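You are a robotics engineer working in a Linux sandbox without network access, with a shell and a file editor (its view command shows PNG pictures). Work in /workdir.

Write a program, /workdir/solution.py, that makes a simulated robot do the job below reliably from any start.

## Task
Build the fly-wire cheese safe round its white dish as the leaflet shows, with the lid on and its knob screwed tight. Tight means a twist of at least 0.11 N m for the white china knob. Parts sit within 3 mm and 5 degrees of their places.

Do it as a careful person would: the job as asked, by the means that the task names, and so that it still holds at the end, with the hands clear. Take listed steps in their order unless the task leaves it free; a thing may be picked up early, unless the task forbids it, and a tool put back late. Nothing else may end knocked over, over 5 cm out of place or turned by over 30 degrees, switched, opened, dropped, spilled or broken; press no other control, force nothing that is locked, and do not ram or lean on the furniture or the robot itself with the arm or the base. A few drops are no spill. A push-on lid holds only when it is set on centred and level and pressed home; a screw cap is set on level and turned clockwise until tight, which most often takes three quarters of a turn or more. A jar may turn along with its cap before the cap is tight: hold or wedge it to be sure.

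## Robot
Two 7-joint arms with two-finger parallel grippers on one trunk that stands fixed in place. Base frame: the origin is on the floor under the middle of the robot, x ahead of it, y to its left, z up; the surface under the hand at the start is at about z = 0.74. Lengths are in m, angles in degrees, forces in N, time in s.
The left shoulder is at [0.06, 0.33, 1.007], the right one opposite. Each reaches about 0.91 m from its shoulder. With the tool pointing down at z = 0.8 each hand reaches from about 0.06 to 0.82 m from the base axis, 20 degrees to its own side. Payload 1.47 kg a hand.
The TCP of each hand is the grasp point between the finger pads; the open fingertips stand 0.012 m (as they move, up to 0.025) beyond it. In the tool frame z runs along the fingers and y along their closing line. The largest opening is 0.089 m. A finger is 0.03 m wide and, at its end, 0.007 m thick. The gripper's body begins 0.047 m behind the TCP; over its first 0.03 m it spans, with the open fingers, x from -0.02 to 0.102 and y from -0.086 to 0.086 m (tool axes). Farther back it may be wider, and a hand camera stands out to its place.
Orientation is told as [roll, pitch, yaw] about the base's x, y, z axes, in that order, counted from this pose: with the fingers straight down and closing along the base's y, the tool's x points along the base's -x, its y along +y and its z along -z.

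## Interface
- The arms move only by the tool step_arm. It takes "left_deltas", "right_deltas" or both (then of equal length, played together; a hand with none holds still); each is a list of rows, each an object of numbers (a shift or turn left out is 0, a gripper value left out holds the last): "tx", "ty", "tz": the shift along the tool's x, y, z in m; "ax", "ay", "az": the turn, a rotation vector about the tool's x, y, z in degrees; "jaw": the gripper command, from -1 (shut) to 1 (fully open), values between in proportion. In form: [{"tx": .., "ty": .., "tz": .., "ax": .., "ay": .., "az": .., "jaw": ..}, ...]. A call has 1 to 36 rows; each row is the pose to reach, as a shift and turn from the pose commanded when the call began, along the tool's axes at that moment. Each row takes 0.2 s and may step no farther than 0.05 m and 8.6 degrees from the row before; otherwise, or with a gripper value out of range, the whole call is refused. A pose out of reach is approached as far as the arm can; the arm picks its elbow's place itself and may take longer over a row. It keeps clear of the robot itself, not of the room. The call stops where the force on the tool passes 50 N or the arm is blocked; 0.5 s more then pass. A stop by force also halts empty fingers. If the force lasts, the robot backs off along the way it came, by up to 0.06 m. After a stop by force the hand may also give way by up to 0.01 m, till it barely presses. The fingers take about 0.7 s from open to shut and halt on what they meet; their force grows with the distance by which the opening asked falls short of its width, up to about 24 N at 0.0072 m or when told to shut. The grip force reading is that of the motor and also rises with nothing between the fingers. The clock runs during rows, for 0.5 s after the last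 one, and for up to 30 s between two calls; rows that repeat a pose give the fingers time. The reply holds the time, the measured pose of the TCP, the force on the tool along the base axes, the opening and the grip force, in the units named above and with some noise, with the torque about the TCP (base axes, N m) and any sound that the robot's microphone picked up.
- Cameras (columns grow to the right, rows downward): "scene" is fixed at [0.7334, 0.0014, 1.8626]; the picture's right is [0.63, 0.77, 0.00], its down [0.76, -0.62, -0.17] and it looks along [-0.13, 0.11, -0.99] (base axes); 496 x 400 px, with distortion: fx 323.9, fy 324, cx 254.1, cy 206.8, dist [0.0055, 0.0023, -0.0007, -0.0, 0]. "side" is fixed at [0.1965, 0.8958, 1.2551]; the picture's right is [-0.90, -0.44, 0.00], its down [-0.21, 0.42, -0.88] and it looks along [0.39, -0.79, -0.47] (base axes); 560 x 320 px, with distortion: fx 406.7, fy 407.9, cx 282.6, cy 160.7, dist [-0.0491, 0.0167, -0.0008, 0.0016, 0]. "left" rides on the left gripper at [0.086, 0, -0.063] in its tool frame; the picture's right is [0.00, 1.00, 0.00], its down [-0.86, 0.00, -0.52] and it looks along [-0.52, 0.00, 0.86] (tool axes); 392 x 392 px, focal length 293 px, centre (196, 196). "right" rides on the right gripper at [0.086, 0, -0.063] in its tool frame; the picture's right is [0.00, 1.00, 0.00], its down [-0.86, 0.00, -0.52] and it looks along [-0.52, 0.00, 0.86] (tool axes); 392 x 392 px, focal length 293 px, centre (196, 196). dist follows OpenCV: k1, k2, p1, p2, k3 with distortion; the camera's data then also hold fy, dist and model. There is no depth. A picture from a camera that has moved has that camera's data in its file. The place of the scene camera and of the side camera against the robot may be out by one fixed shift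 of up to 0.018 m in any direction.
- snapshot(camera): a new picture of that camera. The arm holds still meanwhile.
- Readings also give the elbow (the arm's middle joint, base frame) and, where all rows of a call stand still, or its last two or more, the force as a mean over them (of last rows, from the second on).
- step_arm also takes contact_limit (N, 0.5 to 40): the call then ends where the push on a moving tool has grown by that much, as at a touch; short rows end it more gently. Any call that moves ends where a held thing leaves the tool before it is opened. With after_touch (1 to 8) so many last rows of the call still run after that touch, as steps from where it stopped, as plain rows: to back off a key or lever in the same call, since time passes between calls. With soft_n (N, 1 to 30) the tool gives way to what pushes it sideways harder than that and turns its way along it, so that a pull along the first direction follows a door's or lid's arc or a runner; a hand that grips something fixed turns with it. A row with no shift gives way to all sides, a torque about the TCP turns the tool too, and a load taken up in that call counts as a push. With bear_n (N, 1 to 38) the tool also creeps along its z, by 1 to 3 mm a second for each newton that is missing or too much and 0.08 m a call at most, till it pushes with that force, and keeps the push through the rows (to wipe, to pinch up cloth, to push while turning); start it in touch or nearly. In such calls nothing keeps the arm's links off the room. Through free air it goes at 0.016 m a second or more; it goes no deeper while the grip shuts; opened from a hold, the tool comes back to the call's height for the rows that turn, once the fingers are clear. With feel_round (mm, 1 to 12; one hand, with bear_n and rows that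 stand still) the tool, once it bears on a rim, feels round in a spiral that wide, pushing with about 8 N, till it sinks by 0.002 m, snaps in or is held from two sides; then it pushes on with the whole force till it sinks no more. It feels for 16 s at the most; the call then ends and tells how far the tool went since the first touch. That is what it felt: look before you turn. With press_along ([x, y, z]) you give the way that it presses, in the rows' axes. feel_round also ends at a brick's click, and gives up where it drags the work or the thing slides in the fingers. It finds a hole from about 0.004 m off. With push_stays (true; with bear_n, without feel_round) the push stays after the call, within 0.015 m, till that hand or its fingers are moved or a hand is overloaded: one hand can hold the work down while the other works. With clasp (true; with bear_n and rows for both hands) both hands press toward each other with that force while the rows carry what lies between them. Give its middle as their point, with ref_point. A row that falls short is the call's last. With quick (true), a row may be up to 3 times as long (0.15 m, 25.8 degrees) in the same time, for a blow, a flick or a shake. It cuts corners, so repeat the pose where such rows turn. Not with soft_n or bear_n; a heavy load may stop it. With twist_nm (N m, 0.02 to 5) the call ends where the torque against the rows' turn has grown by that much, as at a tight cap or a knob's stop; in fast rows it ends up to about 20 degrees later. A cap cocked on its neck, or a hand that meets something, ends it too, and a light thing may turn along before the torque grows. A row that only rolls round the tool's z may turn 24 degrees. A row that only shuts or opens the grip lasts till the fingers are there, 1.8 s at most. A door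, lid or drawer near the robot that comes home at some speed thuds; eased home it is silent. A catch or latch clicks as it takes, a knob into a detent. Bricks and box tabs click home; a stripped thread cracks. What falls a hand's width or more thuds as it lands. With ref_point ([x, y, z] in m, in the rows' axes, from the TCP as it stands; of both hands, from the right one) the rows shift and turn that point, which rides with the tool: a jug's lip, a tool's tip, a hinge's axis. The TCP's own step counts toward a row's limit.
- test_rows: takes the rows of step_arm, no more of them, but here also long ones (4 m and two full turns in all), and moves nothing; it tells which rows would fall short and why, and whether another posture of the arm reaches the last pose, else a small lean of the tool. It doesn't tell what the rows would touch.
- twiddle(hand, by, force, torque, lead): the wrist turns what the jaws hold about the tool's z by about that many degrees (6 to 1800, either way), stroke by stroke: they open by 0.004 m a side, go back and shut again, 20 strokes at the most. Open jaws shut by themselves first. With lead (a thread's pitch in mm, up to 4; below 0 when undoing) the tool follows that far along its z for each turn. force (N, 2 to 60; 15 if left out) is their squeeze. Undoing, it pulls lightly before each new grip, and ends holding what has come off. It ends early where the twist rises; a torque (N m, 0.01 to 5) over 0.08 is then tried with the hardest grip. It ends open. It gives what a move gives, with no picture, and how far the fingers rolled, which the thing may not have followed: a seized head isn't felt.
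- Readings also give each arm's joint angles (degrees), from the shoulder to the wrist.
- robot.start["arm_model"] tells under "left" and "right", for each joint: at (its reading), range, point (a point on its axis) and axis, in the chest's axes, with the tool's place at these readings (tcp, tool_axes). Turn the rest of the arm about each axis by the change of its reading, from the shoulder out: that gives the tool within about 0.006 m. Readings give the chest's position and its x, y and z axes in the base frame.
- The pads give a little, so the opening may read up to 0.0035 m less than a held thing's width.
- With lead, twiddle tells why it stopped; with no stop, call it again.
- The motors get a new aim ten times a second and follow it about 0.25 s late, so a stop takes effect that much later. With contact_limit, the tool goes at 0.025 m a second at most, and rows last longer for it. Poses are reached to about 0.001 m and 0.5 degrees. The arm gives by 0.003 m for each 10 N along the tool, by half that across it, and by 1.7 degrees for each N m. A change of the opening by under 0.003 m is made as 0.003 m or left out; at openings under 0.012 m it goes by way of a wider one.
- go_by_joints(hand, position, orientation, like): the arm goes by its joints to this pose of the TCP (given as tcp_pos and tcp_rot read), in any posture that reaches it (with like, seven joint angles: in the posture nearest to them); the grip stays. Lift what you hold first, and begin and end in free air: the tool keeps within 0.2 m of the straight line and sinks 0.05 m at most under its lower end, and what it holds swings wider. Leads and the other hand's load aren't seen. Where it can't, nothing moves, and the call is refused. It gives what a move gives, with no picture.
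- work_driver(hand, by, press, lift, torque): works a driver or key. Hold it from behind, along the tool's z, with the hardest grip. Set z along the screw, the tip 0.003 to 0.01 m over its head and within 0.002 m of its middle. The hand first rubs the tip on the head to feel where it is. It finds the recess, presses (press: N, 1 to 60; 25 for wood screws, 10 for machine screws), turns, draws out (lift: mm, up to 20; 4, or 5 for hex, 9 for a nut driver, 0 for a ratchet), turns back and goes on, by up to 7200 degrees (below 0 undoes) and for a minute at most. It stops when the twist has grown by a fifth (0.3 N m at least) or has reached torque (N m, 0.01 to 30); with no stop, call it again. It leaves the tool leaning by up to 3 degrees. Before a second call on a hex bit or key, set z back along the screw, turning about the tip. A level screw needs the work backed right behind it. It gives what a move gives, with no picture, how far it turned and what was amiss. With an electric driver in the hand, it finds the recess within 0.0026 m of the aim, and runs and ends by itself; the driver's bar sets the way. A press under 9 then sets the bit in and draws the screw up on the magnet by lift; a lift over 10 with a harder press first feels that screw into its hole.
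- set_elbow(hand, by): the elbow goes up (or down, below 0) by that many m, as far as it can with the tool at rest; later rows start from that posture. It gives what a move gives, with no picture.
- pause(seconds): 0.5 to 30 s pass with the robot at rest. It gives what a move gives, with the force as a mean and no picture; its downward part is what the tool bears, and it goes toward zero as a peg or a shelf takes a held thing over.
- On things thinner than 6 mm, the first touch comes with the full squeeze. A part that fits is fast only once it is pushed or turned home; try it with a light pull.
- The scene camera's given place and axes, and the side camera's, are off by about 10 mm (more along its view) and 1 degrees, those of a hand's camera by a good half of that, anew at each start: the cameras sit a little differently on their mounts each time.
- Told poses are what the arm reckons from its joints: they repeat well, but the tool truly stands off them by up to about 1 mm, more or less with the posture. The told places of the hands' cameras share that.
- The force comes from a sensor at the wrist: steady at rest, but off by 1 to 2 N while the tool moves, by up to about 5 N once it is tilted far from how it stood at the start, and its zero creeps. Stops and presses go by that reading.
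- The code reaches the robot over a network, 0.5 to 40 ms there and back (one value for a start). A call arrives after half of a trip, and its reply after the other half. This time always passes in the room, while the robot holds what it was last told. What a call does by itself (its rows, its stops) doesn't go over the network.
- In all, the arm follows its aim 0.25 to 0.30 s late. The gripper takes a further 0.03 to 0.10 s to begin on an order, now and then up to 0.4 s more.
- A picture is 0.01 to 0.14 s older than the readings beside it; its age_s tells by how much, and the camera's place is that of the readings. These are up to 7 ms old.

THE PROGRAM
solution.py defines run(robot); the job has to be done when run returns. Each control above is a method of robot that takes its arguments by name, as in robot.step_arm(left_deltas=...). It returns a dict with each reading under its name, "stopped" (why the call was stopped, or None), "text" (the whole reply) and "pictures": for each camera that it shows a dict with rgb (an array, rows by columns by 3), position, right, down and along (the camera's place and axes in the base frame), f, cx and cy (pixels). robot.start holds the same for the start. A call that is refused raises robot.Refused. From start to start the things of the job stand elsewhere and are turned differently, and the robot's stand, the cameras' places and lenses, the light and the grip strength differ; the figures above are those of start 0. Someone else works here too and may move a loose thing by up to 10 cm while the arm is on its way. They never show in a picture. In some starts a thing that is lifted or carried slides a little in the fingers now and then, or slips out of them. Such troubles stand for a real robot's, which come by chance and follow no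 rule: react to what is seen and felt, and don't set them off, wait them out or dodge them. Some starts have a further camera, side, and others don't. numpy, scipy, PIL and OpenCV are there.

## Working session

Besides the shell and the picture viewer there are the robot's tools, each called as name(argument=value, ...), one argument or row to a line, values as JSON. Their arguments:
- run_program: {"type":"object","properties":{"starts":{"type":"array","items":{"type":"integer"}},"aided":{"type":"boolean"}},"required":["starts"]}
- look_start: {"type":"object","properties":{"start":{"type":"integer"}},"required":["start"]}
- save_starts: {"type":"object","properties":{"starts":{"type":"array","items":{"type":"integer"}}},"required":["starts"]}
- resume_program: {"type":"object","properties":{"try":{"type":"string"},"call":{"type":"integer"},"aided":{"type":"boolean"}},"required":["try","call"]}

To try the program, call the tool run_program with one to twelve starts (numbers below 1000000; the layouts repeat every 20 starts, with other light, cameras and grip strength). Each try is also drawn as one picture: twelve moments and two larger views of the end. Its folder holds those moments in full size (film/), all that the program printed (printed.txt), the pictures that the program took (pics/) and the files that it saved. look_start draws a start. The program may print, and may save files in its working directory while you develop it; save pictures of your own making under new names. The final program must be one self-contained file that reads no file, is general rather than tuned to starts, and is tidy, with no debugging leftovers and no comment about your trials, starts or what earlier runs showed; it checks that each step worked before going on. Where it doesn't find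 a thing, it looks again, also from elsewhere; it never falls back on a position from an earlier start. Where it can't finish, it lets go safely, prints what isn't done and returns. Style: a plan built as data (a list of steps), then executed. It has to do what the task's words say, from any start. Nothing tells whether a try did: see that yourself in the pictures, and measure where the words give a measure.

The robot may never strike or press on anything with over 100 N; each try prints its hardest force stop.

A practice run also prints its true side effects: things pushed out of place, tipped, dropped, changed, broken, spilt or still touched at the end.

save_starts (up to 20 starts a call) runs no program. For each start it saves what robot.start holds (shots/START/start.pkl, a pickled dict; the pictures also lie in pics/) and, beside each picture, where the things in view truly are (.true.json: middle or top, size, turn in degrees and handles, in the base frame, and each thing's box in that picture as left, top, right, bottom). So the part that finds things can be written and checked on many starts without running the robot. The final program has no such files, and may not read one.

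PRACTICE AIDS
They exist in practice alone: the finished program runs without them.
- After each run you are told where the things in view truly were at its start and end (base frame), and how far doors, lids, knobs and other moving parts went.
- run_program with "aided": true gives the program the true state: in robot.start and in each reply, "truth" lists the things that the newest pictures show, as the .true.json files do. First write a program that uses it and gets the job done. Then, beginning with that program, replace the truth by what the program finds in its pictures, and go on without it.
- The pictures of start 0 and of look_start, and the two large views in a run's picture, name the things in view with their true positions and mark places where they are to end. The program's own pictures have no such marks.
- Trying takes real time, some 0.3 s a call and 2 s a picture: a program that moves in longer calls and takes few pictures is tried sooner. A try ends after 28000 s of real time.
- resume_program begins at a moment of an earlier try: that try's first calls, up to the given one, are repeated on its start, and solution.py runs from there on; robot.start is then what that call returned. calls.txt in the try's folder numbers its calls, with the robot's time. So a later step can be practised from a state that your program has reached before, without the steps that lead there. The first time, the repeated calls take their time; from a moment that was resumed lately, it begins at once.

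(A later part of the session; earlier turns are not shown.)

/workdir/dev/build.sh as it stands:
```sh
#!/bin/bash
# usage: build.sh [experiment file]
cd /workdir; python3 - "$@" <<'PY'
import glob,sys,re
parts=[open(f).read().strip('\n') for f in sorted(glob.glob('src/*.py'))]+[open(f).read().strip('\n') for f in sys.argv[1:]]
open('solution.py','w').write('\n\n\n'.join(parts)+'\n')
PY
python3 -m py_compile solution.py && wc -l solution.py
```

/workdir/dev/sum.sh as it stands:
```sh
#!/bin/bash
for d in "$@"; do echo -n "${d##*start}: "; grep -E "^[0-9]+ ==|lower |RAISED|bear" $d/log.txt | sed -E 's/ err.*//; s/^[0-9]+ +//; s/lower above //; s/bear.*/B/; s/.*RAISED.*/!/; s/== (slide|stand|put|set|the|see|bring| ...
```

```bash
cd /workdir/dev && cat mock.py && (timeout 560 python3 mock.py 2>&1 | tail -30)
```

```text
"""Kinematic mock: the planner on the surveyed layouts, with perfect sight."""
from lib import *
import lib
SC=pickle.load(open('scenes.pkl','rb'))
class Refused(Exception): pass
def setq(a,q): a.joints=np.array(q,float); a.place=a.aim=link_frames(a.side,a.joints)[-1][0]
def play(a,rows,goal,**o):
    if 'jaw' in rows[0]:
        w=(rows[0]['jaw']+1)/2*WIDEST; a.opening=w if w>0 else CUR['width']; return True
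    if len(rows)>1 and set(rows[0])=={'az','tz'}:
        a.joints=a.joints+np.eye(7)[6]*SENSES[a.side][6]*rows[-1]['az']; a.place=a.aim=goal; CUR['turn']+=rows[-1]['az']>200; return CUR['turn']<9 or bool(a.joints.__setitem__(6,0))
    a.torque=np.array([0,0,.3])
    q,sp=solve(a.side,goal)
    if sp[0]<0: LOG.append(f'UNREACH{sp[0]:.3f}')
    if np.abs(q[0]-a.joints).max()>60 and CUR['turn']==0: LOG.append('JUMP')
    a.joints=q[0]; a.place=a.aim=goal; a.stopped=None; return True
def swing(a,q):
    sc=CUR['scene']; g=sc.obstacles(a).gaps(*arm_balls(a.side,np.linspace(a.joints,q,30),sc.riders(a)))
    if g.min()<0.004: LOG.append(f'<gap {g.min()*1e3:.0f} at {g.argmin()} {a.place[:3,3].round(2)}->{link_frames(a.side,q)[-1][0,:3,3].round(2)}>')
    CUR['gap']=min(CUR['gap'],g.min()); CUR['n']+=1; setq(a,q)
Arm.play=play; Arm.swing=swing
Scene.look=lambda *a:None; lib.line_up=lambda *a,**k:None; lib.observe=lambda *a:None; lib.measure_in_hand=lambda *a,**k:None; lib.check_seated=lambda *a:None; lib.survey=lambda *a:None
def grooves(pic,post):
    T=min(CUR['T']['post'],key=lambda p:np.linalg.norm((p-post.place)[:2,3])); k=round((yaw_of(T)-yaw_of(post.place))/90); post.local=post.local@pose(yaw=90*k)
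lib.find_grooves=grooves
_take=lib.take
def take(scene,thing,chooser):
    CUR['width']=HANDLING[thing.kind].width; last=[]
    def ch(): last[:]=chooser(); return last
    arm,grip=_take(scene,thing,ch); t=180-lean_of(grip)
    LOG.append(f"{thing.kind[:2]}{arm.side[0].upper()}{last[0]:.1f}"+(f"/{t:.0f}" if t>1 and thing.kind!='dish' else '')); return arm,grip
lib.take=take
_sh=lib.shove
def shove(scene,h,place):
    d=(place-h.root.place)[:2,3]*100; LOG.append(f"[{d[0]:.0f},{d[1]:.0f},{(yaw_of(place)-yaw_of(h.root.place)+180)%360-180:.0f}]"); _sh(scene,h,place)
lib.shove=shove
def lower(arm,thing,goal,entry):
    arm.slide(shifted(arm.aim,(goal[2,3]-thing.place[2,3])*UP)); return 0
lib.lower=lower
LOG=[];CUR={}
def go(s,change=None):
    r=fake_robot(startof(s)); r.Refused=Refused; sc=Scene(r); LOG.clear(); CUR.update(scene=sc,gap=1,n=0,T=truth(s),turn=0); t0=time.time()
    for k,p in SC[s]['places'].items(): sc.one(k).local=p; sc.homes[sc.one(k)]=p
    sc.table,sc.wall=SC[s]['table'],SC[s]['wall']; turn_parking_outward(sc)
    for a in sc.arms: setq(a,a.parking)
    if change: change(sc)
    for title,action,*args in PLAN[1:]:
        try: action(sc,*args)
        except Trouble as e: LOG.append(f'FAIL {title}: {e}'); break
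    print(s,f"park{sc.arms[1].parking[0]:.0f}",*LOG,f"gap {CUR['gap']*1e3:.0f} n{CUR['n']} {time.time()-t0:.0f}s",flush=True); return sc
if __name__=='__main__':
    for s in map(int,sys.argv[1:]) if sys.argv[1:] else range(20): go(s)
0 park-5 diL1.9 poL0.1 poL0.0 poL0.0 poL0.0 paL1.5 paL0.6 paL0.6 paL0.6/15 frR1.7 liR0.8/20 knR1.1 knL0.0 gap 6 n55 25s
1 park-10 [-8,-2,0] baL0.0 diL1.9 poL2.0/20 poL0.0 poL0.0 poL0.0 paR1.1/15 paL0.8/8 paL0.6 <gap 3 at 28 [0.68 0.2  0.88]->[0.59 0.03 0.99]> paL0.1/8 frR1.7 liR0.6/20 knR1.1 knL0.0 gap 3 n56 25s
2 park-20 diL1.9 poR0.0 poR0.0 poL0.0 poL0.0 paL0.6 paL0.6 paL0.5 <gap 3 at 28 [0.61 0.22 0.88]->[0.54 0.04 0.99]> paL0.0 frL1.6 liR0.0 knR1.6 knL0.0 gap 3 n54 21s
3 park-20 [-4,1,-8] paL0.6 [2,0,15] baL0.0 diL1.9 poL2.0/20 poL0.0 poL0.0 poL0.0 paL0.6 paL0.6 paL0.6 paL0.1/8 frR1.6 liR0.0 knR1.2 knR0.0 gap 6 n56 24s
4 park-30 diL1.9 poR0.4 poR0.0 poL0.3 poR0.0 paR0.6 paL0.6 paL0.6 paL0.0 frR2.2 liR0.0 knR1.2 knL0.0 gap 6 n53 20s
5 park-20 [-4,1,22] paL0.6 diL1.9 poL0.3 poL0.0 poL0.0 poL0.0 paL0.6 paL0.6 paL0.5 paL0.4/15 frR1.6 liR0.6/20 knR2.7/20 knR1.1 knL0.0 gap 6 n64 26s
6 park-20 diL1.9 poL2.0/20 poL0.0 poL0.0 poL0.0 paL1.2/15 paL0.8/8 paL0.6 paL0.0 frR1.7 liR0.2 knR1.1 knL0.0 gap 6 n54 19s
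7 park-20 [-6,0,0] baL0.0 diL1.9 poR0.0 poL2.3/20 poL0.0 poL0.0 paR1.7/15 paL1.2/15 paL0.7 paL0.1/8 frR1.6 liR0.6/20 knR1.1 knR0.0 gap 6 n60 19s
8 park-30 [2,0,-15] baL0.0 diL1.9 poL0.7/20 poL0.0 poL0.0 poL0.0 paL1.1/15 paL1.0/15 paL0.7/8 paL0.2/8 frR1.6 liR0.0 knR5.1/20 knR1.1 knL0.0 gap 5 n64 20s
9 park-30 [-4,1,0] paL0.6 [-12,2,0] baR0.0 diL1.9 poR1.0 poL0.0 poL0.0 poL0.0 paL0.8/8 paL0.7/8 paL0.6 paL0.0 frR1.6 liR0.0 knR1.1 knR0.0 gap 6 n57 24s
10 park-20 [-4,1,0] paL1.5 diL1.9 poL2.0/20 poL0.0 poL0.0 poL0.0 paL0.9/8 paL0.7/8 paL0.5 paL0.1/8 frR1.7 liR0.0 knR2.9/20 knR1.1 knL0.0 gap 6 n62 25s
11 park-10 [-3,3,-22] paL0.6 knR2.5 [-6,2,0] baL0.0 diL1.9 poL2.1/20 poL0.0 poL0.0 poL0.0 paL0.7/8 paL0.5 paL0.7/8 paL0.9/15 frL1.6 liR0.6/20 knR1.3 knL0.0 gap 6 n64 27s
12 park-30 frR3.0 [-16,2,0] baR0.0 diL1.9 poR0.0 poL0.0 poL0.0 poL0.0 paL1.0/15 paL0.8/8 paL0.6 <gap 4 at 28 [0.71 0.15 0.88]->[ 0.54 -0.04  0.99]> paL0.4/15 frR1.7 liR0.1 knR1.1 knL0.0 gap 4 n61 27s
13 park-20 [-4,1,15] paL0.6 [-12,-2,0] baL0.0 diL1.9 poL2.0/20 poL0.0 poL0.0 poL0.0 paL1.2/15 paL0.8/8 paL0.7/8 paL0.4/15 frR1.6 liR0.0 knR1.3 knL0.0 gap 4 n61 24s
14 park-5 [-4,2,8] paL0.6 diL1.9 poL2.2/20 poL0.0 poL0.0 poL0.0 paL0.8/8 paL0.7 paL0.6 paL0.1/8 frL1.6 liR0.1 knR1.1 knL0.0 gap 4 n59 26s
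15 park-5 [-2,-1,22] paL0.6 [-12,-2,0] baL0.0 diL1.9 poL2.0/20 poL0.0 poL0.0 poL0.0 paL0.7/8 paL0.7/8 paL0.7/8 paL0.4/15 frL1.6 liR0.0 knR1.3 knL0.0 gap 6 n58 23s
16 park-20 [-2,1,8] paL0.7 diL1.9 poL2.7/20 poL0.8 poL0.0 poL0.0 paR1.0/15 paL1.1/15 paL0.6 <gap 2 at 28 [0.7  0.16 0.88]->[0.61 0.02 0.99]> paL0.4/15 frR1.6 liR0.6/20 knR1.2 knR0.0 gap 2 n57 25s
17 park-30 [-18,0,0] baR0.1 diL1.9 poR0.7 poL0.0 poR0.0 poL0.0 paR0.7/8 paL1.0/15 paL0.6 paL0.6/15 frR1.6 liR0.7/20 knR1.1 knR0.0 gap 6 n58 22s
18 park-10 [-4,1,0] paL0.6 [-8,-2,0] baL0.0 diL1.9 poL2.0/20 poL0.0 poL0.0 poL0.0 paL1.0/15 paL0.8/8 paL0.6 <gap 4 at 28 [0.7  0.25 0.88]->[0.58 0.04 0.99]> paL0.1/8 frR1.6 liR0.6/20 knR2.7/20 knR1.2 knL0.0 gap 4 n60 28s
19 park-5 diL1.9 poL0.3 poL0.3 poL0.2 poR0.0 paL0.6 paL0.6 paL0.6 paL1.1 frL1.6 liL0.0 knR2.7/20 knR1.1 knL0.0 gap 6 n56 24s
```

```bash
cd /workdir && rm -rf src_ctx9a && cp -r src src_ctx9a && dev/build.sh dev/dbg.py
```

```text
1695 solution.py
```

run_program(
  starts=[79,83,88,89,90,92,93,94,95,97,98,100],
)

```text
start 79: the program ran to its end; ended at 779 s after 490 calls; force stops 0; side effects: none; picture: runs/026_start79/film.png
truly, at the start (base frame, m): oak safe base middle [0.471, 0.056, 0.751], turned 89.0 degrees; grooved corner post middle [0.398, 0.363, 0.811], turned -78.0 degrees; fly-wire panel middle [0.621, 0.284, 0.798], turned -99.0 degrees; grooved corner post middle [0.409, 0.31, 0.811], turned 12.0 degrees; fly-wire panel middle [0.666, 0.277, 0.798], turned -99.0 degrees; grooved corner post middle [0.421, 0.257, 0.811], turned -78.0 degrees; fly-wire panel middle [0.712, 0.269, 0.798], turned -99.0 degrees; grooved corner post middle [0.432, 0.204, 0.811], turned -168.0 degrees; fly-wire panel middle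 [0.757, 0.262, 0.798], turned -99.0 degrees; white cheese dish middle [0.706, 0.475, 0.754], turned 20.0 degrees; square top frame middle [0.567, -0.198, 0.747], turned 89.0 degrees; green safe lid middle [0.686, 0.061, 0.759], turned 155.0 degrees; white china knob middle [0.748, -0.102, 0.754], turned -155.0 degrees; post rack middle [0.415, 0.283, 0.751], turned -78.0 degrees; panel rack middle [0.689, 0.273, 0.75], turned -99.0 degrees; living room light switch middle [0.5, -0.487, 1.15], slid to -0.0 (shut 0.0, open 0.003)
truly, at the end (base frame, m): oak safe base middle [0.471, 0.056, 0.751], turned 89.0 degrees; grooved corner post middle [0.541, -0.017, 0.811], turned 89.0 degrees; fly-wire panel middle [0.543, 0.055, 0.814], turned -92.0 degrees; grooved corner post middle [0.545, 0.127, 0.811], turned 179.0 degrees; fly-wire panel middle [0.469, -0.016, 0.814], turned -2.0 degrees; grooved corner post middle [0.397, -0.014, 0.811], turned -1.0 degrees; fly-wire panel middle [0.473, 0.129, 0.814], turned -2.0 degrees; grooved corner post middle [0.401, 0.13, 0.811], turned -91.0 degrees; fly-wire panel middle [0.399, 0.059, 0.814], turned 88.0 degrees; white cheese dish middle [0.471, 0.056, 0.77], turned 163.0 degrees; square top frame middle [0.471, 0.056, 0.874], turned -2.0 degrees; green safe lid middle [0.471, 0.056, 0.892], turned 87.0 degrees; white china knob middle [0.471, 0.056, 0.916], turned 116.0 degrees; living room light switch middle [0.5, -0.487, 1.15], slid to -0.0 (shut 0.0, open 0.003)
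truly, parts that move: living room light switch slides from 0 (shut) to 3 (open) mm: -0 at the start, -0 to -0 on the way, -0 at the end
put the dish into the recess: the dish was not gripped
set the top frame on the pegs: the frame has slipped out of the fingers
The cheese safe is built and its knob is tight.

start 83: the program ran to its end; ended at 729 s after 471 calls; force stops 0; side effects: none; picture: runs/026_start83/film.png
truly, at the start (base frame, m): oak safe base middle [0.499, -0.056, 0.751], turned -102.0 degrees; grooved corner post middle [0.448, 0.254, 0.811], turned -87.0 degrees; fly-wire panel middle [0.649, 0.222, 0.798], turned -114.0 degrees; grooved corner post middle [0.451, 0.2, 0.811], turned 3.0 degrees; fly-wire panel middle [0.691, 0.204, 0.798], turned -114.0 degrees; grooved corner post middle [0.454, 0.146, 0.811], turned -87.0 degrees; fly-wire panel middle [0.733, 0.185, 0.798], turned -114.0 degrees; grooved corner post middle [0.457, 0.092, 0.811], turned -177.0 degrees; fly-wire panel middle [0.775, 0.166, 0.798], turned -114.0 degrees; white cheese dish middle [0.502, 0.393, 0.754], turned -31.0 degrees; square top frame middle [0.52, -0.262, 0.747], turned -90.0 degrees; green safe lid middle [0.723, -0.242, 0.759], turned 163.0 degrees; white china knob middle [0.553, -0.441, 0.754], turned -10.0 degrees; post rack middle [0.452, 0.173, 0.751], turned -87.0 degrees; panel rack middle [0.712, 0.194, 0.75], turned -114.0 degrees
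truly, at the end (base frame, m): oak safe base middle [0.527, -0.055, 0.751], turned -87.0 degrees; grooved corner post middle [0.602, -0.124, 0.811], turned 92.0 degrees; fly-wire panel middle [0.599, -0.052, 0.814], turned 92.0 degrees; grooved corner post middle [0.596, 0.02, 0.811], turned -177.0 degrees; fly-wire panel middle [0.53, -0.127, 0.814], turned 2.0 degrees; grooved corner post middle [0.458, -0.13, 0.811], turned 3.0 degrees; fly-wire panel middle [0.524, 0.017, 0.814], turned 2.0 degrees; grooved corner post middle [0.452, 0.014, 0.811], turned -87.0 degrees; fly-wire panel middle [0.455, -0.058, 0.814], turned -88.0 degrees; white cheese dish middle [0.527, -0.055, 0.77], turned -90.0 degrees; square top frame middle [0.527, -0.055, 0.874], turned 92.0 degrees; green safe lid middle [0.527, -0.055, 0.892], turned 91.0 degrees; white china knob middle [0.527, -0.055, 0.916], turned -96.0 degrees; living room light switch middle [0.55, -0.587, 1.15], slid to -0.0 (shut 0.0, open 0.003)
truly, parts that move: living room light switch slides from 0 (shut) to 3 (open) mm: -0 at the start, -0 to -0 on the way, -0 at the end
put the dish into the recess: the dish is not where it was
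The cheese safe is built and its knob is tight.

start 88: the program ran to its end; ended at 706 s after 462 calls; force stops 0; side effects: none; picture: runs/026_start88/film.png
truly, at the start (base frame, m): oak safe base middle [0.496, -0.124, 0.751], turned 12.0 degrees; grooved corner post middle [0.517, 0.172, 0.811], turned -118.0 degrees; fly-wire panel middle [0.644, 0.097, 0.798], turned -57.0 degrees; grooved corner post middle [0.491, 0.125, 0.811], turned -28.0 degrees; fly-wire panel middle [0.683, 0.122, 0.798], turned -57.0 degrees; grooved corner post middle [0.466, 0.077, 0.811], turned -118.0 degrees; fly-wire panel middle [0.722, 0.147, 0.798], turned -57.0 degrees; grooved corner post middle [0.441, 0.029, 0.811], turned 152.0 degrees; fly-wire panel middle [0.76, 0.171, 0.798], turned -57.0 degrees; white cheese dish middle [0.595, 0.329, 0.754], turned 173.0 degrees; square top frame middle [0.568, -0.421, 0.747], turned -95.0 degrees; green safe lid middle [0.712, -0.222, 0.759], turned -14.0 degrees; white china knob middle [0.851, -0.31, 0.754], turned -85.0 degrees; post rack middle [0.479, 0.101, 0.751], turned -118.0 degrees; panel rack middle [0.702, 0.134, 0.75], turned -57.0 degrees
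truly, at the end (base frame, m): oak safe base middle [0.515, -0.122, 0.751], turned -3.0 degrees; grooved corner post middle [0.439, -0.19, 0.811], turned -3.0 degrees; fly-wire panel middle [0.587, -0.126, 0.814], turned -94.0 degrees; grooved corner post middle [0.583, -0.198, 0.811], turned 86.0 degrees; fly-wire panel middle [0.511, -0.194, 0.814], turned -3.0 degrees; grooved corner post middle [0.591, -0.054, 0.811], turned 177.0 degrees; fly-wire panel middle [0.519, -0.05, 0.814], turned 177.0 degrees; grooved corner post middle [0.447, -0.046, 0.811], turned -93.0 degrees; fly-wire panel middle [0.443, -0.118, 0.814], turned 87.0 degrees; white cheese dish middle [0.515, -0.122, 0.77], turned 109.0 degrees; square top frame middle [0.515, -0.122, 0.874], turned 86.0 degrees; green safe lid middle [0.515, -0.122, 0.892], turned -94.0 degrees; white china knob middle [0.515, -0.122, 0.916], turned -178.0 degrees; living room light switch middle [0.55, -0.637, 1.15], slid to -0.0 (shut 0.0, open 0.003)
truly, parts that move: living room light switch slides from 0 (shut) to 3 (open) mm: -0 at the start, -0 to -0 on the way, -0 at the end
The cheese safe is built and its knob is tight.

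start 89: the program ran to its end; ended at 759 s after 505 calls; force stops 0; side effects: none; picture: runs/026_start89/film.png
truly, at the start (base frame, m): oak safe base middle [0.673, -0.086, 0.751], turned -84.0 degrees; grooved corner post middle [0.472, 0.229, 0.811], turned -89.0 degrees; fly-wire panel middle [0.61, 0.147, 0.798], turned -96.0 degrees; grooved corner post middle [0.473, 0.175, 0.811], turned 1.0 degrees; fly-wire panel middle [0.655, 0.142, 0.798], turned -96.0 degrees; grooved corner post middle [0.474, 0.121, 0.811], turned -89.0 degrees; fly-wire panel middle [0.701, 0.137, 0.798], turned -96.0 degrees; grooved corner post middle [0.474, 0.067, 0.811], turned -179.0 degrees; fly-wire panel middle [0.747, 0.132, 0.798], turned -96.0 degrees; white cheese dish middle [0.73, 0.331, 0.754], turned -12.0 degrees; square top frame middle [0.54, -0.296, 0.747], turned -94.0 degrees; green safe lid middle [0.737, -0.313, 0.759], turned -95.0 degrees; white china knob middle [0.712, -0.44, 0.754], turned 32.0 degrees; post rack middle [0.473, 0.148, 0.751], turned -89.0 degrees; panel rack middle [0.678, 0.139, 0.75], turned -96.0 degrees; cheese safe leaflet middle [0.942, -0.148, 0.873], turned -93.0 degrees
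truly, at the end (base frame, m): oak safe base middle [0.553, -0.068, 0.751], turned -84.0 degrees; grooved corner post middle [0.633, -0.132, 0.811], turned 96.0 degrees; fly-wire panel middle [0.56, -0.14, 0.814], turned -174.0 degrees; grooved corner post middle [0.489, -0.148, 0.811], turned 6.0 degrees; fly-wire panel middle [0.625, -0.061, 0.814], turned 96.0 degrees; grooved corner post middle [0.617, 0.011, 0.811], turned -174.0 degrees; fly-wire panel middle [0.482, -0.076, 0.814], turned -84.0 degrees; grooved corner post middle [0.474, -0.005, 0.811], turned -84.0 degrees; fly-wire panel middle [0.546, 0.003, 0.814], turned 6.0 degrees; white cheese dish middle [0.554, -0.069, 0.77], turned -65.0 degrees; square top frame middle [0.553, -0.068, 0.874], turned -84.0 degrees; green safe lid middle [0.553, -0.068, 0.892], turned -85.0 degrees; white china knob middle [0.553, -0.068, 0.916], turned 37.0 degrees; living room light switch middle [0.55, -0.637, 1.15], slid to -0.0 (shut 0.0, open 0.003)
truly, parts that move: living room light switch slides from 0 (shut) to 3 (open) mm: -0 at the start, -0 to -0 on the way, -0 at the end
The cheese safe is built and its knob is tight.

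start 90: the program ran to its end; ended at 701 s after 451 calls; force stops 0; side effects: none; picture: runs/026_start90/film.png
truly, at the start (base frame, m): oak safe base middle [0.552, -0.063, 0.751], turned 100.0 degrees; grooved corner post middle [0.527, 0.282, 0.811], turned -89.0 degrees; fly-wire panel middle [0.63, 0.166, 0.798], turned -89.0 degrees; grooved corner post middle [0.528, 0.228, 0.811], turned 1.0 degrees; fly-wire panel middle [0.676, 0.167, 0.798], turned -89.0 degrees; grooved corner post middle [0.529, 0.174, 0.811], turned -89.0 degrees; fly-wire panel middle [0.722, 0.168, 0.798], turned -89.0 degrees; grooved corner post middle [0.53, 0.12, 0.811], turned -179.0 degrees; fly-wire panel middle [0.768, 0.169, 0.798], turned -89.0 degrees; white cheese dish middle [0.661, 0.331, 0.754], turned -28.0 degrees; square top frame middle [0.484, -0.331, 0.747], turned 94.0 degrees; green safe lid middle [0.671, -0.267, 0.759], turned -89.0 degrees; white china knob middle [0.809, -0.346, 0.754], turned -139.0 degrees; post rack middle [0.529, 0.201, 0.751], turned -89.0 degrees; panel rack middle [0.699, 0.167, 0.75], turned -89.0 degrees
truly, at the end (base frame, m): oak safe base middle [0.552, -0.063, 0.751], turned 100.0 degrees; grooved corner post middle [0.635, -0.122, 0.811], turned 100.0 degrees; fly-wire panel middle [0.564, -0.134, 0.814], turned 10.0 degrees; grooved corner post middle [0.493, -0.147, 0.811], turned 10.0 degrees; fly-wire panel middle [0.623, -0.051, 0.814], turned -80.0 degrees; grooved corner post middle [0.61, 0.02, 0.811], turned -170.0 degrees; fly-wire panel middle [0.481, -0.076, 0.814], turned 100.0 degrees; grooved corner post middle [0.469, -0.005, 0.811], turned -80.0 degrees; fly-wire panel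 middle [0.54, 0.008, 0.814], turned -170.0 degrees; white cheese dish middle [0.553, -0.063, 0.77], turned -17.0 degrees; square top frame middle [0.552, -0.063, 0.874], turned 99.0 degrees; green safe lid middle [0.552, -0.063, 0.892], turned -81.0 degrees; white china knob middle [0.552, -0.063, 0.916], turned -41.0 degrees; living room light switch middle [0.55, -0.587, 1.15], slid to -0.0 (shut 0.0, open 0.003)
truly, parts that move: living room light switch slides from 0 (shut) to 3 (open) mm: -0 at the start, -0 to -0 on the way, -0 at the end
The cheese safe is built and its knob is tight.

start 92: the program ran to its end; ended at 77 s after 40 calls; force stops 3, the hardest at 57 N; side effects: cs frame on the floor; picture: runs/026_start92/film.png
truly, at the start (base frame, m): oak safe base middle [0.685, -0.132, 0.751], turned 85.0 degrees; grooved corner post middle [0.44, 0.211, 0.811], turned -70.0 degrees; fly-wire panel middle [0.627, 0.115, 0.798], turned -71.0 degrees; grooved corner post middle [0.458, 0.161, 0.811], turned 20.0 degrees; fly-wire panel middle [0.671, 0.129, 0.798], turned -71.0 degrees; grooved corner post middle [0.477, 0.11, 0.811], turned -70.0 degrees; fly-wire panel middle [0.714, 0.144, 0.798], turned -71.0 degrees; grooved corner post middle [0.495, 0.059, 0.811], turned -160.0 degrees; fly-wire panel middle [0.758, 0.159, 0.798], turned -71.0 degrees; white cheese dish middle [0.675, 0.324, 0.754], turned 175.0 degrees; square top frame middle [0.476, -0.182, 0.747], turned 177.0 degrees; green safe lid middle [0.743, -0.439, 0.759], turned 165.0 degrees; white china knob middle [0.608, -0.406, 0.754], turned 61.0 degrees; post rack middle [0.467, 0.135, 0.751], turned -70.0 degrees; living room light switch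 middle [0.55, -0.637, 1.15], slid to -0.0 (shut 0.0, open 0.003); panel rack middle [0.692, 0.137, 0.75], turned -71.0 degrees
truly, at the end (base frame, m): oak safe base middle [0.685, -0.132, 0.751], turned 85.0 degrees; grooved corner post middle [0.44, 0.211, 0.811], turned -70.0 degrees; fly-wire panel middle [0.627, 0.115, 0.798], turned -71.0 degrees; grooved corner post middle [0.458, 0.161, 0.811], turned 20.0 degrees; fly-wire panel middle [0.671, 0.129, 0.798], turned -71.0 degrees; grooved corner post middle [0.477, 0.11, 0.811], turned -70.0 degrees; fly-wire panel middle [0.714, 0.144, 0.798], turned -71.0 degrees; grooved corner post middle [0.495, 0.059, 0.811], turned -160.0 degrees; fly-wire panel middle [0.758, 0.159, 0.798], turned -71.0 degrees; white cheese dish middle [0.675, 0.324, 0.754], turned 175.0 degrees; square top frame middle [0.205, -0.249, 0.166], turned 51.0 degrees; green safe lid middle [0.743, -0.439, 0.759], turned 165.0 degrees; white china knob middle [0.608, -0.406, 0.754], turned 61.0 degrees; living room light switch middle [0.55, -0.637, 1.15], slid to -0.0 (shut 0.0, open 0.003)
truly, parts that move: living room light switch slides from 0 (shut) to 3 (open) mm: -0 at the start, -0 to -0 on the way, -0 at the end
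set the base within reach: no free spot was found for the frame
set the base within reach: the right arm was stopped on its way
set the base within reach: the right arm was stopped on its way
set the base within reach: the frame has slipped out of the fingers
Not done: set the base within reach; put the dish into the recess; stand post 1 in the base; stand post 2 in the base; stand post 3 in the base; stand post 4 in the base; see that the panels are still within reach; slide panel 1 into the grooves; slide panel 2 into the grooves; slide panel 3 into the grooves; slide panel 4 into the grooves; set the top frame on the pegs; put the lid on; set the knob on its stud; screw the knob tight; take the hands clear

start 93: the program ran to its end; ended at 816 s after 541 calls; force stops 0; side effects: none; picture: runs/026_start93/film.png
truly, at the start (base frame, m): oak safe base middle [0.686, -0.046, 0.751], turned -92.0 degrees; grooved corner post middle [0.525, 0.228, 0.811], turned -101.0 degrees; fly-wire panel middle [0.709, 0.173, 0.798], turned -70.0 degrees; grooved corner post middle [0.515, 0.175, 0.811], turned -11.0 degrees; fly-wire panel middle [0.752, 0.189, 0.798], turned -70.0 degrees; grooved corner post middle [0.504, 0.122, 0.811], turned -101.0 degrees; fly-wire panel middle [0.796, 0.205, 0.798], turned -70.0 degrees; grooved corner post middle [0.493, 0.069, 0.811], turned 169.0 degrees; fly-wire panel middle [0.839, 0.221, 0.798], turned -70.0 degrees; white cheese dish middle [0.62, 0.388, 0.754], turned 1.0 degrees; square top frame middle [0.535, -0.315, 0.747], turned 6.0 degrees; green safe lid middle [0.748, -0.27, 0.759], turned -7.0 degrees; white china knob middle [0.74, -0.487, 0.754], turned -64.0 degrees; post rack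 middle [0.509, 0.148, 0.751], turned -101.0 degrees
truly, at the end (base frame, m): oak safe base middle [0.567, -0.066, 0.751], turned -92.0 degrees; grooved corner post middle [0.637, -0.141, 0.811], turned 88.0 degrees; fly-wire panel middle [0.639, -0.069, 0.814], turned -92.0 degrees; grooved corner post middle [0.642, 0.003, 0.811], turned 178.0 degrees; fly-wire panel middle [0.564, -0.138, 0.814], turned -2.0 degrees; grooved corner post middle [0.493, -0.136, 0.811], turned -2.0 degrees; fly-wire panel middle [0.57, 0.006, 0.814], turned 178.0 degrees; grooved corner post middle [0.498, 0.008, 0.811], turned -92.0 degrees; fly-wire panel middle [0.495, -0.064, 0.814], turned -92.0 degrees; white cheese dish middle [0.568, -0.066, 0.77], turned 87.0 degrees; square top frame middle [0.567, -0.066, 0.874], turned -2.0 degrees; green safe lid middle [0.567, -0.066, 0.892], turned -3.0 degrees; white china knob middle [0.567, -0.066, 0.916], turned -67.0 degrees
put the dish into the recess: the dish does not go into its seat
The cheese safe is built and its knob is tight.

start 94: the program ran to its end; ended at 637 s after 418 calls; force stops 0; side effects: none; picture: runs/026_start94/film.png
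truly, at the start (base frame, m): oak safe base middle [0.591, 0.032, 0.751], turned -92.0 degrees; grooved corner post middle [0.516, 0.348, 0.811], turned -75.0 degrees; fly-wire panel middle [0.662, 0.272, 0.798], turned -79.0 degrees; grooved corner post middle [0.53, 0.295, 0.811], turned 15.0 degrees; fly-wire panel middle [0.707, 0.281, 0.798], turned -79.0 degrees; grooved corner post middle [0.544, 0.243, 0.811], turned -75.0 degrees; fly-wire panel middle [0.752, 0.29, 0.798], turned -79.0 degrees; grooved corner post middle [0.557, 0.191, 0.811], turned -165.0 degrees; fly-wire panel middle [0.797, 0.298, 0.798], turned -79.0 degrees; white cheese dish middle [0.583, 0.485, 0.754], turned 179.0 degrees; square top frame middle [0.52, -0.162, 0.747], turned -90.0 degrees; green safe lid middle [0.57, -0.346, 0.759], turned 86.0 degrees; white china knob middle [0.648, -0.151, 0.754], turned 104.0 degrees; post rack middle [0.537, 0.269, 0.751], turned -75.0 degrees; panel rack middle [0.73, 0.285, 0.75], turned -79.0 degrees
truly, at the end (base frame, m): oak safe base middle [0.591, 0.032, 0.751], turned -92.0 degrees; grooved corner post middle [0.661, -0.043, 0.811], turned 88.0 degrees; fly-wire panel middle [0.664, 0.029, 0.814], turned 88.0 degrees; grooved corner post middle [0.666, 0.101, 0.811], turned 178.0 degrees; fly-wire panel middle [0.59, -0.04, 0.814], turned 178.0 degrees; grooved corner post middle [0.517, -0.038, 0.811], turned -2.0 degrees; fly-wire panel middle [0.594, 0.104, 0.814], turned 178.0 degrees; grooved corner post middle [0.522, 0.106, 0.811], turned -92.0 degrees; fly-wire panel middle [0.52, 0.034, 0.814], turned -92.0 degrees; white cheese dish middle [0.591, 0.031, 0.77], turned 88.0 degrees; square top frame middle [0.592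, 0.032, 0.874], turned -2.0 degrees; green safe lid middle [0.592, 0.032, 0.892], turned 177.0 degrees; white china knob middle [0.592, 0.032, 0.916], turned -164.0 degrees; living room light switch middle [0.55, -0.487, 1.15], slid to -0.0 (shut 0.0, open 0.003)
truly, parts that move: living room light switch slides from 0 (shut) to 3 (open) mm: -0 at the start, -0 to -0 on the way, -0 at the end
The cheese safe is built and its knob is tight.

start 95: the program ran to its end; ended at 748 s after 477 calls; force stops 0; side effects: none; picture: runs/026_start95/film.png
truly, at the start (base frame, m): oak safe base middle [0.727, 0.053, 0.751], turned 104.0 degrees; grooved corner post middle [0.568, 0.339, 0.811], turned -92.0 degrees; fly-wire panel middle [0.679, 0.267, 0.798], turned -82.0 degrees; grooved corner post middle [0.566, 0.285, 0.811], turned -2.0 degrees; fly-wire panel middle [0.725, 0.273, 0.798], turned -82.0 degrees; grooved corner post middle [0.564, 0.231, 0.811], turned -92.0 degrees; fly-wire panel middle [0.77, 0.279, 0.798], turned -82.0 degrees; grooved corner post middle [0.563, 0.177, 0.811], turned 178.0 degrees; fly-wire panel middle [0.816, 0.286, 0.798], turned -82.0 degrees; white cheese dish middle [0.76, 0.461, 0.754], turned 58.0 degrees; square top frame middle [0.547, -0.204, 0.747], turned -3.0 degrees; green safe lid middle [0.738, -0.21, 0.759], turned -6.0 degrees; white china knob middle [0.603, -0.384, 0.754], turned -172.0 degrees; post rack middle [0.565, 0.258, 0.751], turned -92.0 degrees; panel rack middle [0.747, 0.276, 0.75], turned -82.0 degrees
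truly, at the end (base frame, m): oak safe base middle [0.607, 0.035, 0.751], turned 104.0 degrees; grooved corner post middle [0.694, -0.017, 0.811], turned 104.0 degrees; fly-wire panel middle [0.677, 0.053, 0.814], turned -77.0 degrees; grooved corner post middle [0.66, 0.123, 0.811], turned -166.0 degrees; fly-wire panel middle [0.624, -0.035, 0.814], turned 14.0 degrees; grooved corner post middle [0.554, -0.052, 0.811], turned 14.0 degrees; fly-wire panel middle [0.59, 0.105, 0.814], turned -167.0 degrees; grooved corner post middle [0.52, 0.088, 0.811], turned -76.0 degrees; fly-wire panel middle [0.537, 0.019, 0.814], turned 104.0 degrees; white cheese dish middle [0.608, 0.035, 0.77], turned -19.0 degrees; square top frame middle [0.607, 0.036, 0.874], turned -76.0 degrees; green safe lid middle [0.607, 0.036, 0.892], turned 103.0 degrees; white china knob middle [0.607, 0.036, 0.916], turned 150.0 degrees; living room light switch middle [0.6, -0.487, 1.15], slid to -0.0 (shut 0.0, open 0.003)
truly, parts that move: living room light switch slides from 0 (shut) to 3 (open) mm: -0 at the start, -0 to -0 on the way, -0 at the end
set the knob on its stud: the knob is not where it was
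The cheese safe is built and its knob is tight.

start 97: the program ran to its end; ended at 705 s after 464 calls; force stops 0; side effects: none; picture: runs/026_start97/film.png
truly, at the start (base frame, m): oak safe base middle [0.736, -0.085, 0.751], turned 95.0 degrees; grooved corner post middle [0.454, 0.235, 0.811], turned -64.0 degrees; fly-wire panel middle [0.599, 0.135, 0.798], turned -91.0 degrees; grooved corner post middle [0.477, 0.187, 0.811], turned 26.0 degrees; fly-wire panel middle [0.645, 0.135, 0.798], turned -91.0 degrees; grooved corner post middle [0.5, 0.138, 0.811], turned -64.0 degrees; fly-wire panel middle [0.691, 0.134, 0.798], turned -91.0 degrees; grooved corner post middle [0.524, 0.089, 0.811], turned -154.0 degrees; fly-wire panel middle [0.737, 0.133, 0.798], turned -91.0 degrees; white cheese dish middle [0.707, 0.308, 0.754], turned -102.0 degrees; square top frame middle [0.548, -0.3, 0.747], turned -176.0 degrees; green safe lid middle [0.804, -0.393, 0.759], turned -99.0 degrees; white china knob middle [0.589, -0.491, 0.754], turned 78.0 degrees; post rack middle [0.489, 0.162, 0.751], turned -64.0 degrees; panel rack middle [0.668, 0.134, 0.75], turned -91.0 degrees
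truly, at the end (base frame, m): oak safe base middle [0.559, -0.083, 0.751], turned 95.0 degrees; grooved corner post middle [0.638, -0.148, 0.811], turned 95.0 degrees; fly-wire panel middle [0.566, -0.155, 0.814], turned 5.0 degrees; grooved corner post middle [0.495, -0.162, 0.812], turned 6.0 degrees; fly-wire panel middle [0.631, -0.076, 0.814], turned -85.0 degrees; grooved corner post middle [0.625, -0.005, 0.811], turned -175.0 degrees; fly-wire panel middle [0.488, -0.089, 0.814], turned 95.0 degrees; grooved corner post middle [0.481, -0.018, 0.811], turned -85.0 degrees; fly-wire panel middle [0.553, -0.011, 0.814], turned 5.0 degrees; white cheese dish middle [0.56, -0.083, 0.77], turned -126.0 degrees; square top frame middle [0.56, -0.083, 0.874], turned -85.0 degrees; green safe lid middle [0.56, -0.083, 0.893], turned 94.0 degrees; white china knob middle [0.56, -0.083, 0.916], turned -4.0 degrees
The cheese safe is built and its knob is tight.

start 98: the program ran to its end; ended at 849 s after 549 calls; force stops 0; side effects: none; picture: runs/026_start98/film.png
truly, at the start (base frame, m): oak safe base middle [0.656, -0.011, 0.751], turned -89.0 degrees; grooved corner post middle [0.501, 0.281, 0.811], turned -80.0 degrees; fly-wire panel middle [0.639, 0.227, 0.798], turned -86.0 degrees; grooved corner post middle [0.511, 0.228, 0.811], turned 10.0 degrees; fly-wire panel middle [0.685, 0.23, 0.798], turned -86.0 degrees; grooved corner post middle [0.52, 0.175, 0.811], turned -80.0 degrees; fly-wire panel middle [0.731, 0.234, 0.798], turned -86.0 degrees; grooved corner post middle [0.53, 0.121, 0.811], turned -170.0 degrees; fly-wire panel middle [0.777, 0.237, 0.798], turned -86.0 degrees; white cheese dish middle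 [0.698, 0.411, 0.754], turned 134.0 degrees; square top frame middle [0.589, -0.268, 0.747], turned -101.0 degrees; green safe lid middle [0.786, -0.197, 0.759], turned -90.0 degrees; white china knob middle [0.57, -0.471, 0.754], turned -28.0 degrees; post rack middle [0.515, 0.201, 0.751], turned -80.0 degrees; panel rack middle [0.708, 0.232, 0.75], turned -86.0 degrees
truly, at the end (base frame, m): oak safe base middle [0.557, -0.129, 0.751], turned -87.0 degrees; grooved corner post middle [0.633, -0.197, 0.811], turned 93.0 degrees; fly-wire panel middle [0.56, -0.201, 0.814], turned -177.0 degrees; grooved corner post middle [0.489, -0.205, 0.811], turned 3.0 degrees; fly-wire panel middle [0.629, -0.126, 0.814], turned -87.0 degrees; grooved corner post middle [0.625, -0.053, 0.811], turned -177.0 degrees; fly-wire panel middle [0.485, -0.133, 0.814], turned 93.0 degrees; grooved corner post middle [0.481, -0.061, 0.811], turned -87.0 degrees; fly-wire panel middle [0.554, -0.057, 0.814], turned 3.0 degrees; white cheese dish middle [0.558, -0.128, 0.77], turned 109.0 degrees; square top frame middle [0.557, -0.129, 0.874], turned -87.0 degrees; green safe lid middle [0.557, -0.129, 0.892], turned -88.0 degrees; white china knob middle [0.557, -0.129, 0.916], turned -26.0 degrees; living room light switch middle [0.6, -0.537, 1.15], slid to -0.0 (shut 0.0, open 0.003)
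truly, parts that move: living room light switch slides from 0 (shut) to 3 (open) mm: -0 at the start, -0 to -0 on the way, -0 at the end
set the base within reach: the base was not gripped
The cheese safe is built and its knob is tight.

start 100: the program ran to its end; ended at 641 s after 416 calls; force stops 0; side effects: none; picture: runs/026_start100/film.png
truly, at the start (base frame, m): oak safe base middle [0.566, 0.012, 0.751], turned 146.0 degrees; grooved corner post middle [0.468, 0.385, 0.811], turned -73.0 degrees; fly-wire panel middle [0.651, 0.235, 0.798], turned -68.0 degrees; grooved corner post middle [0.483, 0.333, 0.811], turned 17.0 degrees; fly-wire panel middle [0.694, 0.252, 0.798], turned -68.0 degrees; grooved corner post middle [0.499, 0.281, 0.811], turned -73.0 degrees; fly-wire panel middle [0.736, 0.269, 0.798], turned -68.0 degrees; grooved corner post middle [0.515, 0.23, 0.811], turned -163.0 degrees; fly-wire panel middle [0.779, 0.286, 0.798], turned -68.0 degrees; white cheese dish middle [0.663, 0.478, 0.754], turned 108.0 degrees; square top frame middle [0.519, -0.289, 0.747], turned -92.0 degrees; green safe lid middle [0.82, -0.231, 0.759], turned -172.0 degrees; white china knob middle [0.724, -0.352, 0.754], turned -78.0 degrees
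truly, at the end (base frame, m): oak safe base middle [0.566, 0.012, 0.751], turned 146.0 degrees; grooved corner post middle [0.666, 0.03, 0.811], turned 146.0 degrees; fly-wire panel middle [0.626, -0.029, 0.814], turned 55.0 degrees; grooved corner post middle [0.585, -0.088, 0.811], turned 56.0 degrees; fly-wire panel middle [0.607, 0.071, 0.814], turned 145.0 degrees; grooved corner post middle [0.547, 0.112, 0.811], turned -124.0 degrees; fly-wire panel middle [0.525, -0.048, 0.814], turned 145.0 degrees; grooved corner post middle [0.466, -0.007, 0.811], turned -34.0 degrees; fly-wire panel middle [0.507, 0.053, 0.814], turned -125.0 degrees; white cheese dish middle [0.567, 0.011, 0.77], turned 73.0 degrees; square top frame middle [0.566, 0.012, 0.874], turned 55.0 degrees; green safe lid middle [0.566, 0.012, 0.892], turned -35.0 degrees; white china knob middle [0.566, 0.012, 0.916], turned 70.0 degrees; living room light switch middle [0.55, -0.487, 1.15], slid to -0.0 (shut 0.0, open 0.003)
truly, parts that move: living room light switch slides from 0 (shut) to 3 (open) mm: -0 at the start, -0 to -0 on the way, -0 at the end
The cheese safe is built and its knob is tight.
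```

```bash
cd /workdir && grep -v "^[0-9]* *p[1-6] " runs/026_start92/log.txt | cut -c1-200 | tail -40; tail -25 runs/026_start92/calls.txt | cut -c1-220; dev/sum.sh runs/026_start*
```

```text
34   survey 
34 == bring the panels within reach
34 == set the base within reach
55    p7 frame 0.53/170 [0.4 0.3 0.1]
55    p7 frame 0.67/170 [0.4 1.3 0.2]
55    p7 frame 0.68/170 [0.4 1.3 0.2]
60   take frame right tilt 0 w=24.8 at [ 476.9 -180.7] q=[ 16.  26.   0. 119.   0.  35. 109.]
63    p8 frame@hand 0.93/76 [ 1.2 -0.  -1.8 -0.2  0.2  0.3]
63    p8 frame@hand 0.94/77 [ 1.2 -0.  -1.8 -0.2  0.2  0.2]
63    p8 frame@hand 0.92/76 [ 1.2 -0.  -1.8 -0.2  0.2  0.3]
63    p8 frame@hand 0.93/76 [ 1.2  0.  -7.8 -0.2  0.2  0.2]
63    p8 frame@hand 0.73/81 [  1.2  -0.1 -12.6   0.1   1.7   0.9]
63    p8 frame@hand 0.13/109 [ 0.6 -0.  -3.4 -0.2 -1.5 -0. ]
63   measure_in_hand frame True p8 [   1.6   72.4   25.5  127.1 -127.4   -0.6]
69    stop r stopped (right hand): the force on the tool passed its limit at 57 N ( [ 440.  -474.4 1191.8] F [ 0.8  1.4 -2.3]
69   survey RAISED Trouble('the right arm was stopped on its way')
73    stop r stopped (right hand): the force on the tool passed its limit at 52 N ( [ 419.1 -476.3 1214.7] F [ 1.5  4.6 -1.8]
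73   survey RAISED Trouble('the right arm was stopped on its way')
76    stop r stopped (right hand): the force on the tool passed its limit at 56 N ( [ 405.1 -483.7 1227.2] F [-0.8 -2.2 -0.6]
76   survey RAISED Trouble('the frame has slipped out of the fingers')
77    stop r None [ 391.3 -521.1 1226.8] F [ 0.4  0.1 -0.6] heard: thud, thud, thud
16 24.8 s snapshot
17 27.3 s go_by_joints
18 28.3 s pause
19 28.4 s snapshot
20 32.7 s go_by_joints
21 33.8 s pause
22 33.8 s snapshot
23 50.4 s step_arm
24 51.9 s go_by_joints
25 54.1 s go_by_joints
26 55.1 s pause
27 55.1 s snapshot
28 56.1 s step_arm
29 58.9 s step_arm
30 60.3 s step_arm
31 62.0 s step_arm
32 63.1 s pause
33 63.1 s snapshot
34 66.0 s step_arm
35 69.1 s go_by_joints
36 71.7 s step_arm
37 72.8 s go_by_joints
38 75.4 s step_arm
39 76.5 s go_by_joints
40 77.3 s go_by_joints
100: |pa |di 0.1 |po -0.2 |po 0.4 |po -0.1 |po 0.0 |pa 0.6 |pa 0.6 |pa 0.3 |pa 0.6 |to 1.2 |li 0.2 |kn 0.0 |kn  
79: |pa |di ! |di -0.3 |po -0.8 |po -0.5 |po 0.1 |po 14.8 B |pa 1.6 |pa 0.5 |pa -0.1 |pa 0.5 |to |to 0.7 |li -0.1 |kn 0.1 0.0 |kn  
83: |pa |di ! |di -0.1 |po 0.4 |po 0.1 |po -0.6 |po 0.0 |pa -1.8 |pa 1.7 |pa 7.7 0.0 |pa 0.4 |to 0.3 |li -0.5 |kn -0.6 |kn  
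88: |pa |di -0.3 |po -0.0 |po -0.1 |po -0.4 |po 14.7 B |pa -0.2 |pa 0.2 |pa 0.1 |pa -0.1 |to 0.6 |li -0.6 |kn -0.2 -0.9 |kn  
89: |pa |di -0.5 |po -0.4 |po -0.5 |po -0.7 |po 14.3 B |pa 0.4 |pa 0.3 |pa 0.3 |pa 0.6 |to 0.7 |li -0.3 |kn -0.3 |kn  
90: |pa |di -0.1 |po 0.2 |po 0.3 |po 14.2 B |po 15.4 stop l stopped in row 8 (left hand): it sank and B B |pa -0.3 |pa 1.5 |pa 0.0 |pa 0.4 |to 0.7 |li 0.2 |kn 0.9 -0.0 |kn  
92: |pa ! ! ! 
93: |pa |di 4.5 4.1 4.7 4.2 ! -1.2 |di 0.1 |po 14.4 B |po -0.2 |po 0.2 |po -0.3 |pa -0.7 |pa -0.5 |pa -0.5 |pa 0.1 |to 0.5 |li 0.2 |kn 0.3 |kn  
94: |pa |di -0.1 |po 0.4 |po -0.4 |po 0.5 |po -0.3 |pa 0.8 |pa -0.4 |pa 0.2 |pa 1.7 |to 0.9 |li -0.0 |kn -0.5 |kn  
95: |pa |di -0.9 |po 15.2 stop l stopped in row 8 (left hand): it sank and B B |po -1.2 |po -0.8 |po -0.5 |pa -0.3 |pa 0.1 |pa -0.6 |pa 1.6 |to 0.8 |li -0.2 |kn ! |kn 0.0 |kn  
97: |pa |di 3.6 -0.5 |po 0.0 |po -0.1 |po 0.2 |po -0.2 |pa 0.9 |pa 0.3 |pa -0.3 |pa 0.2 |to 1.3 |li 0.7 |kn 0.1 |kn  
98: |pa ! ! |ba 1.6 0.8 |di -0.2 |po -0.7 |po 0.1 |po 0.3 |po 14.5 B |pa 1.5 |pa 0.2 |pa 0.0 |pa 0.4 |to 0.3 |li -0.1 |kn 0.6 0.5 |kn  
```

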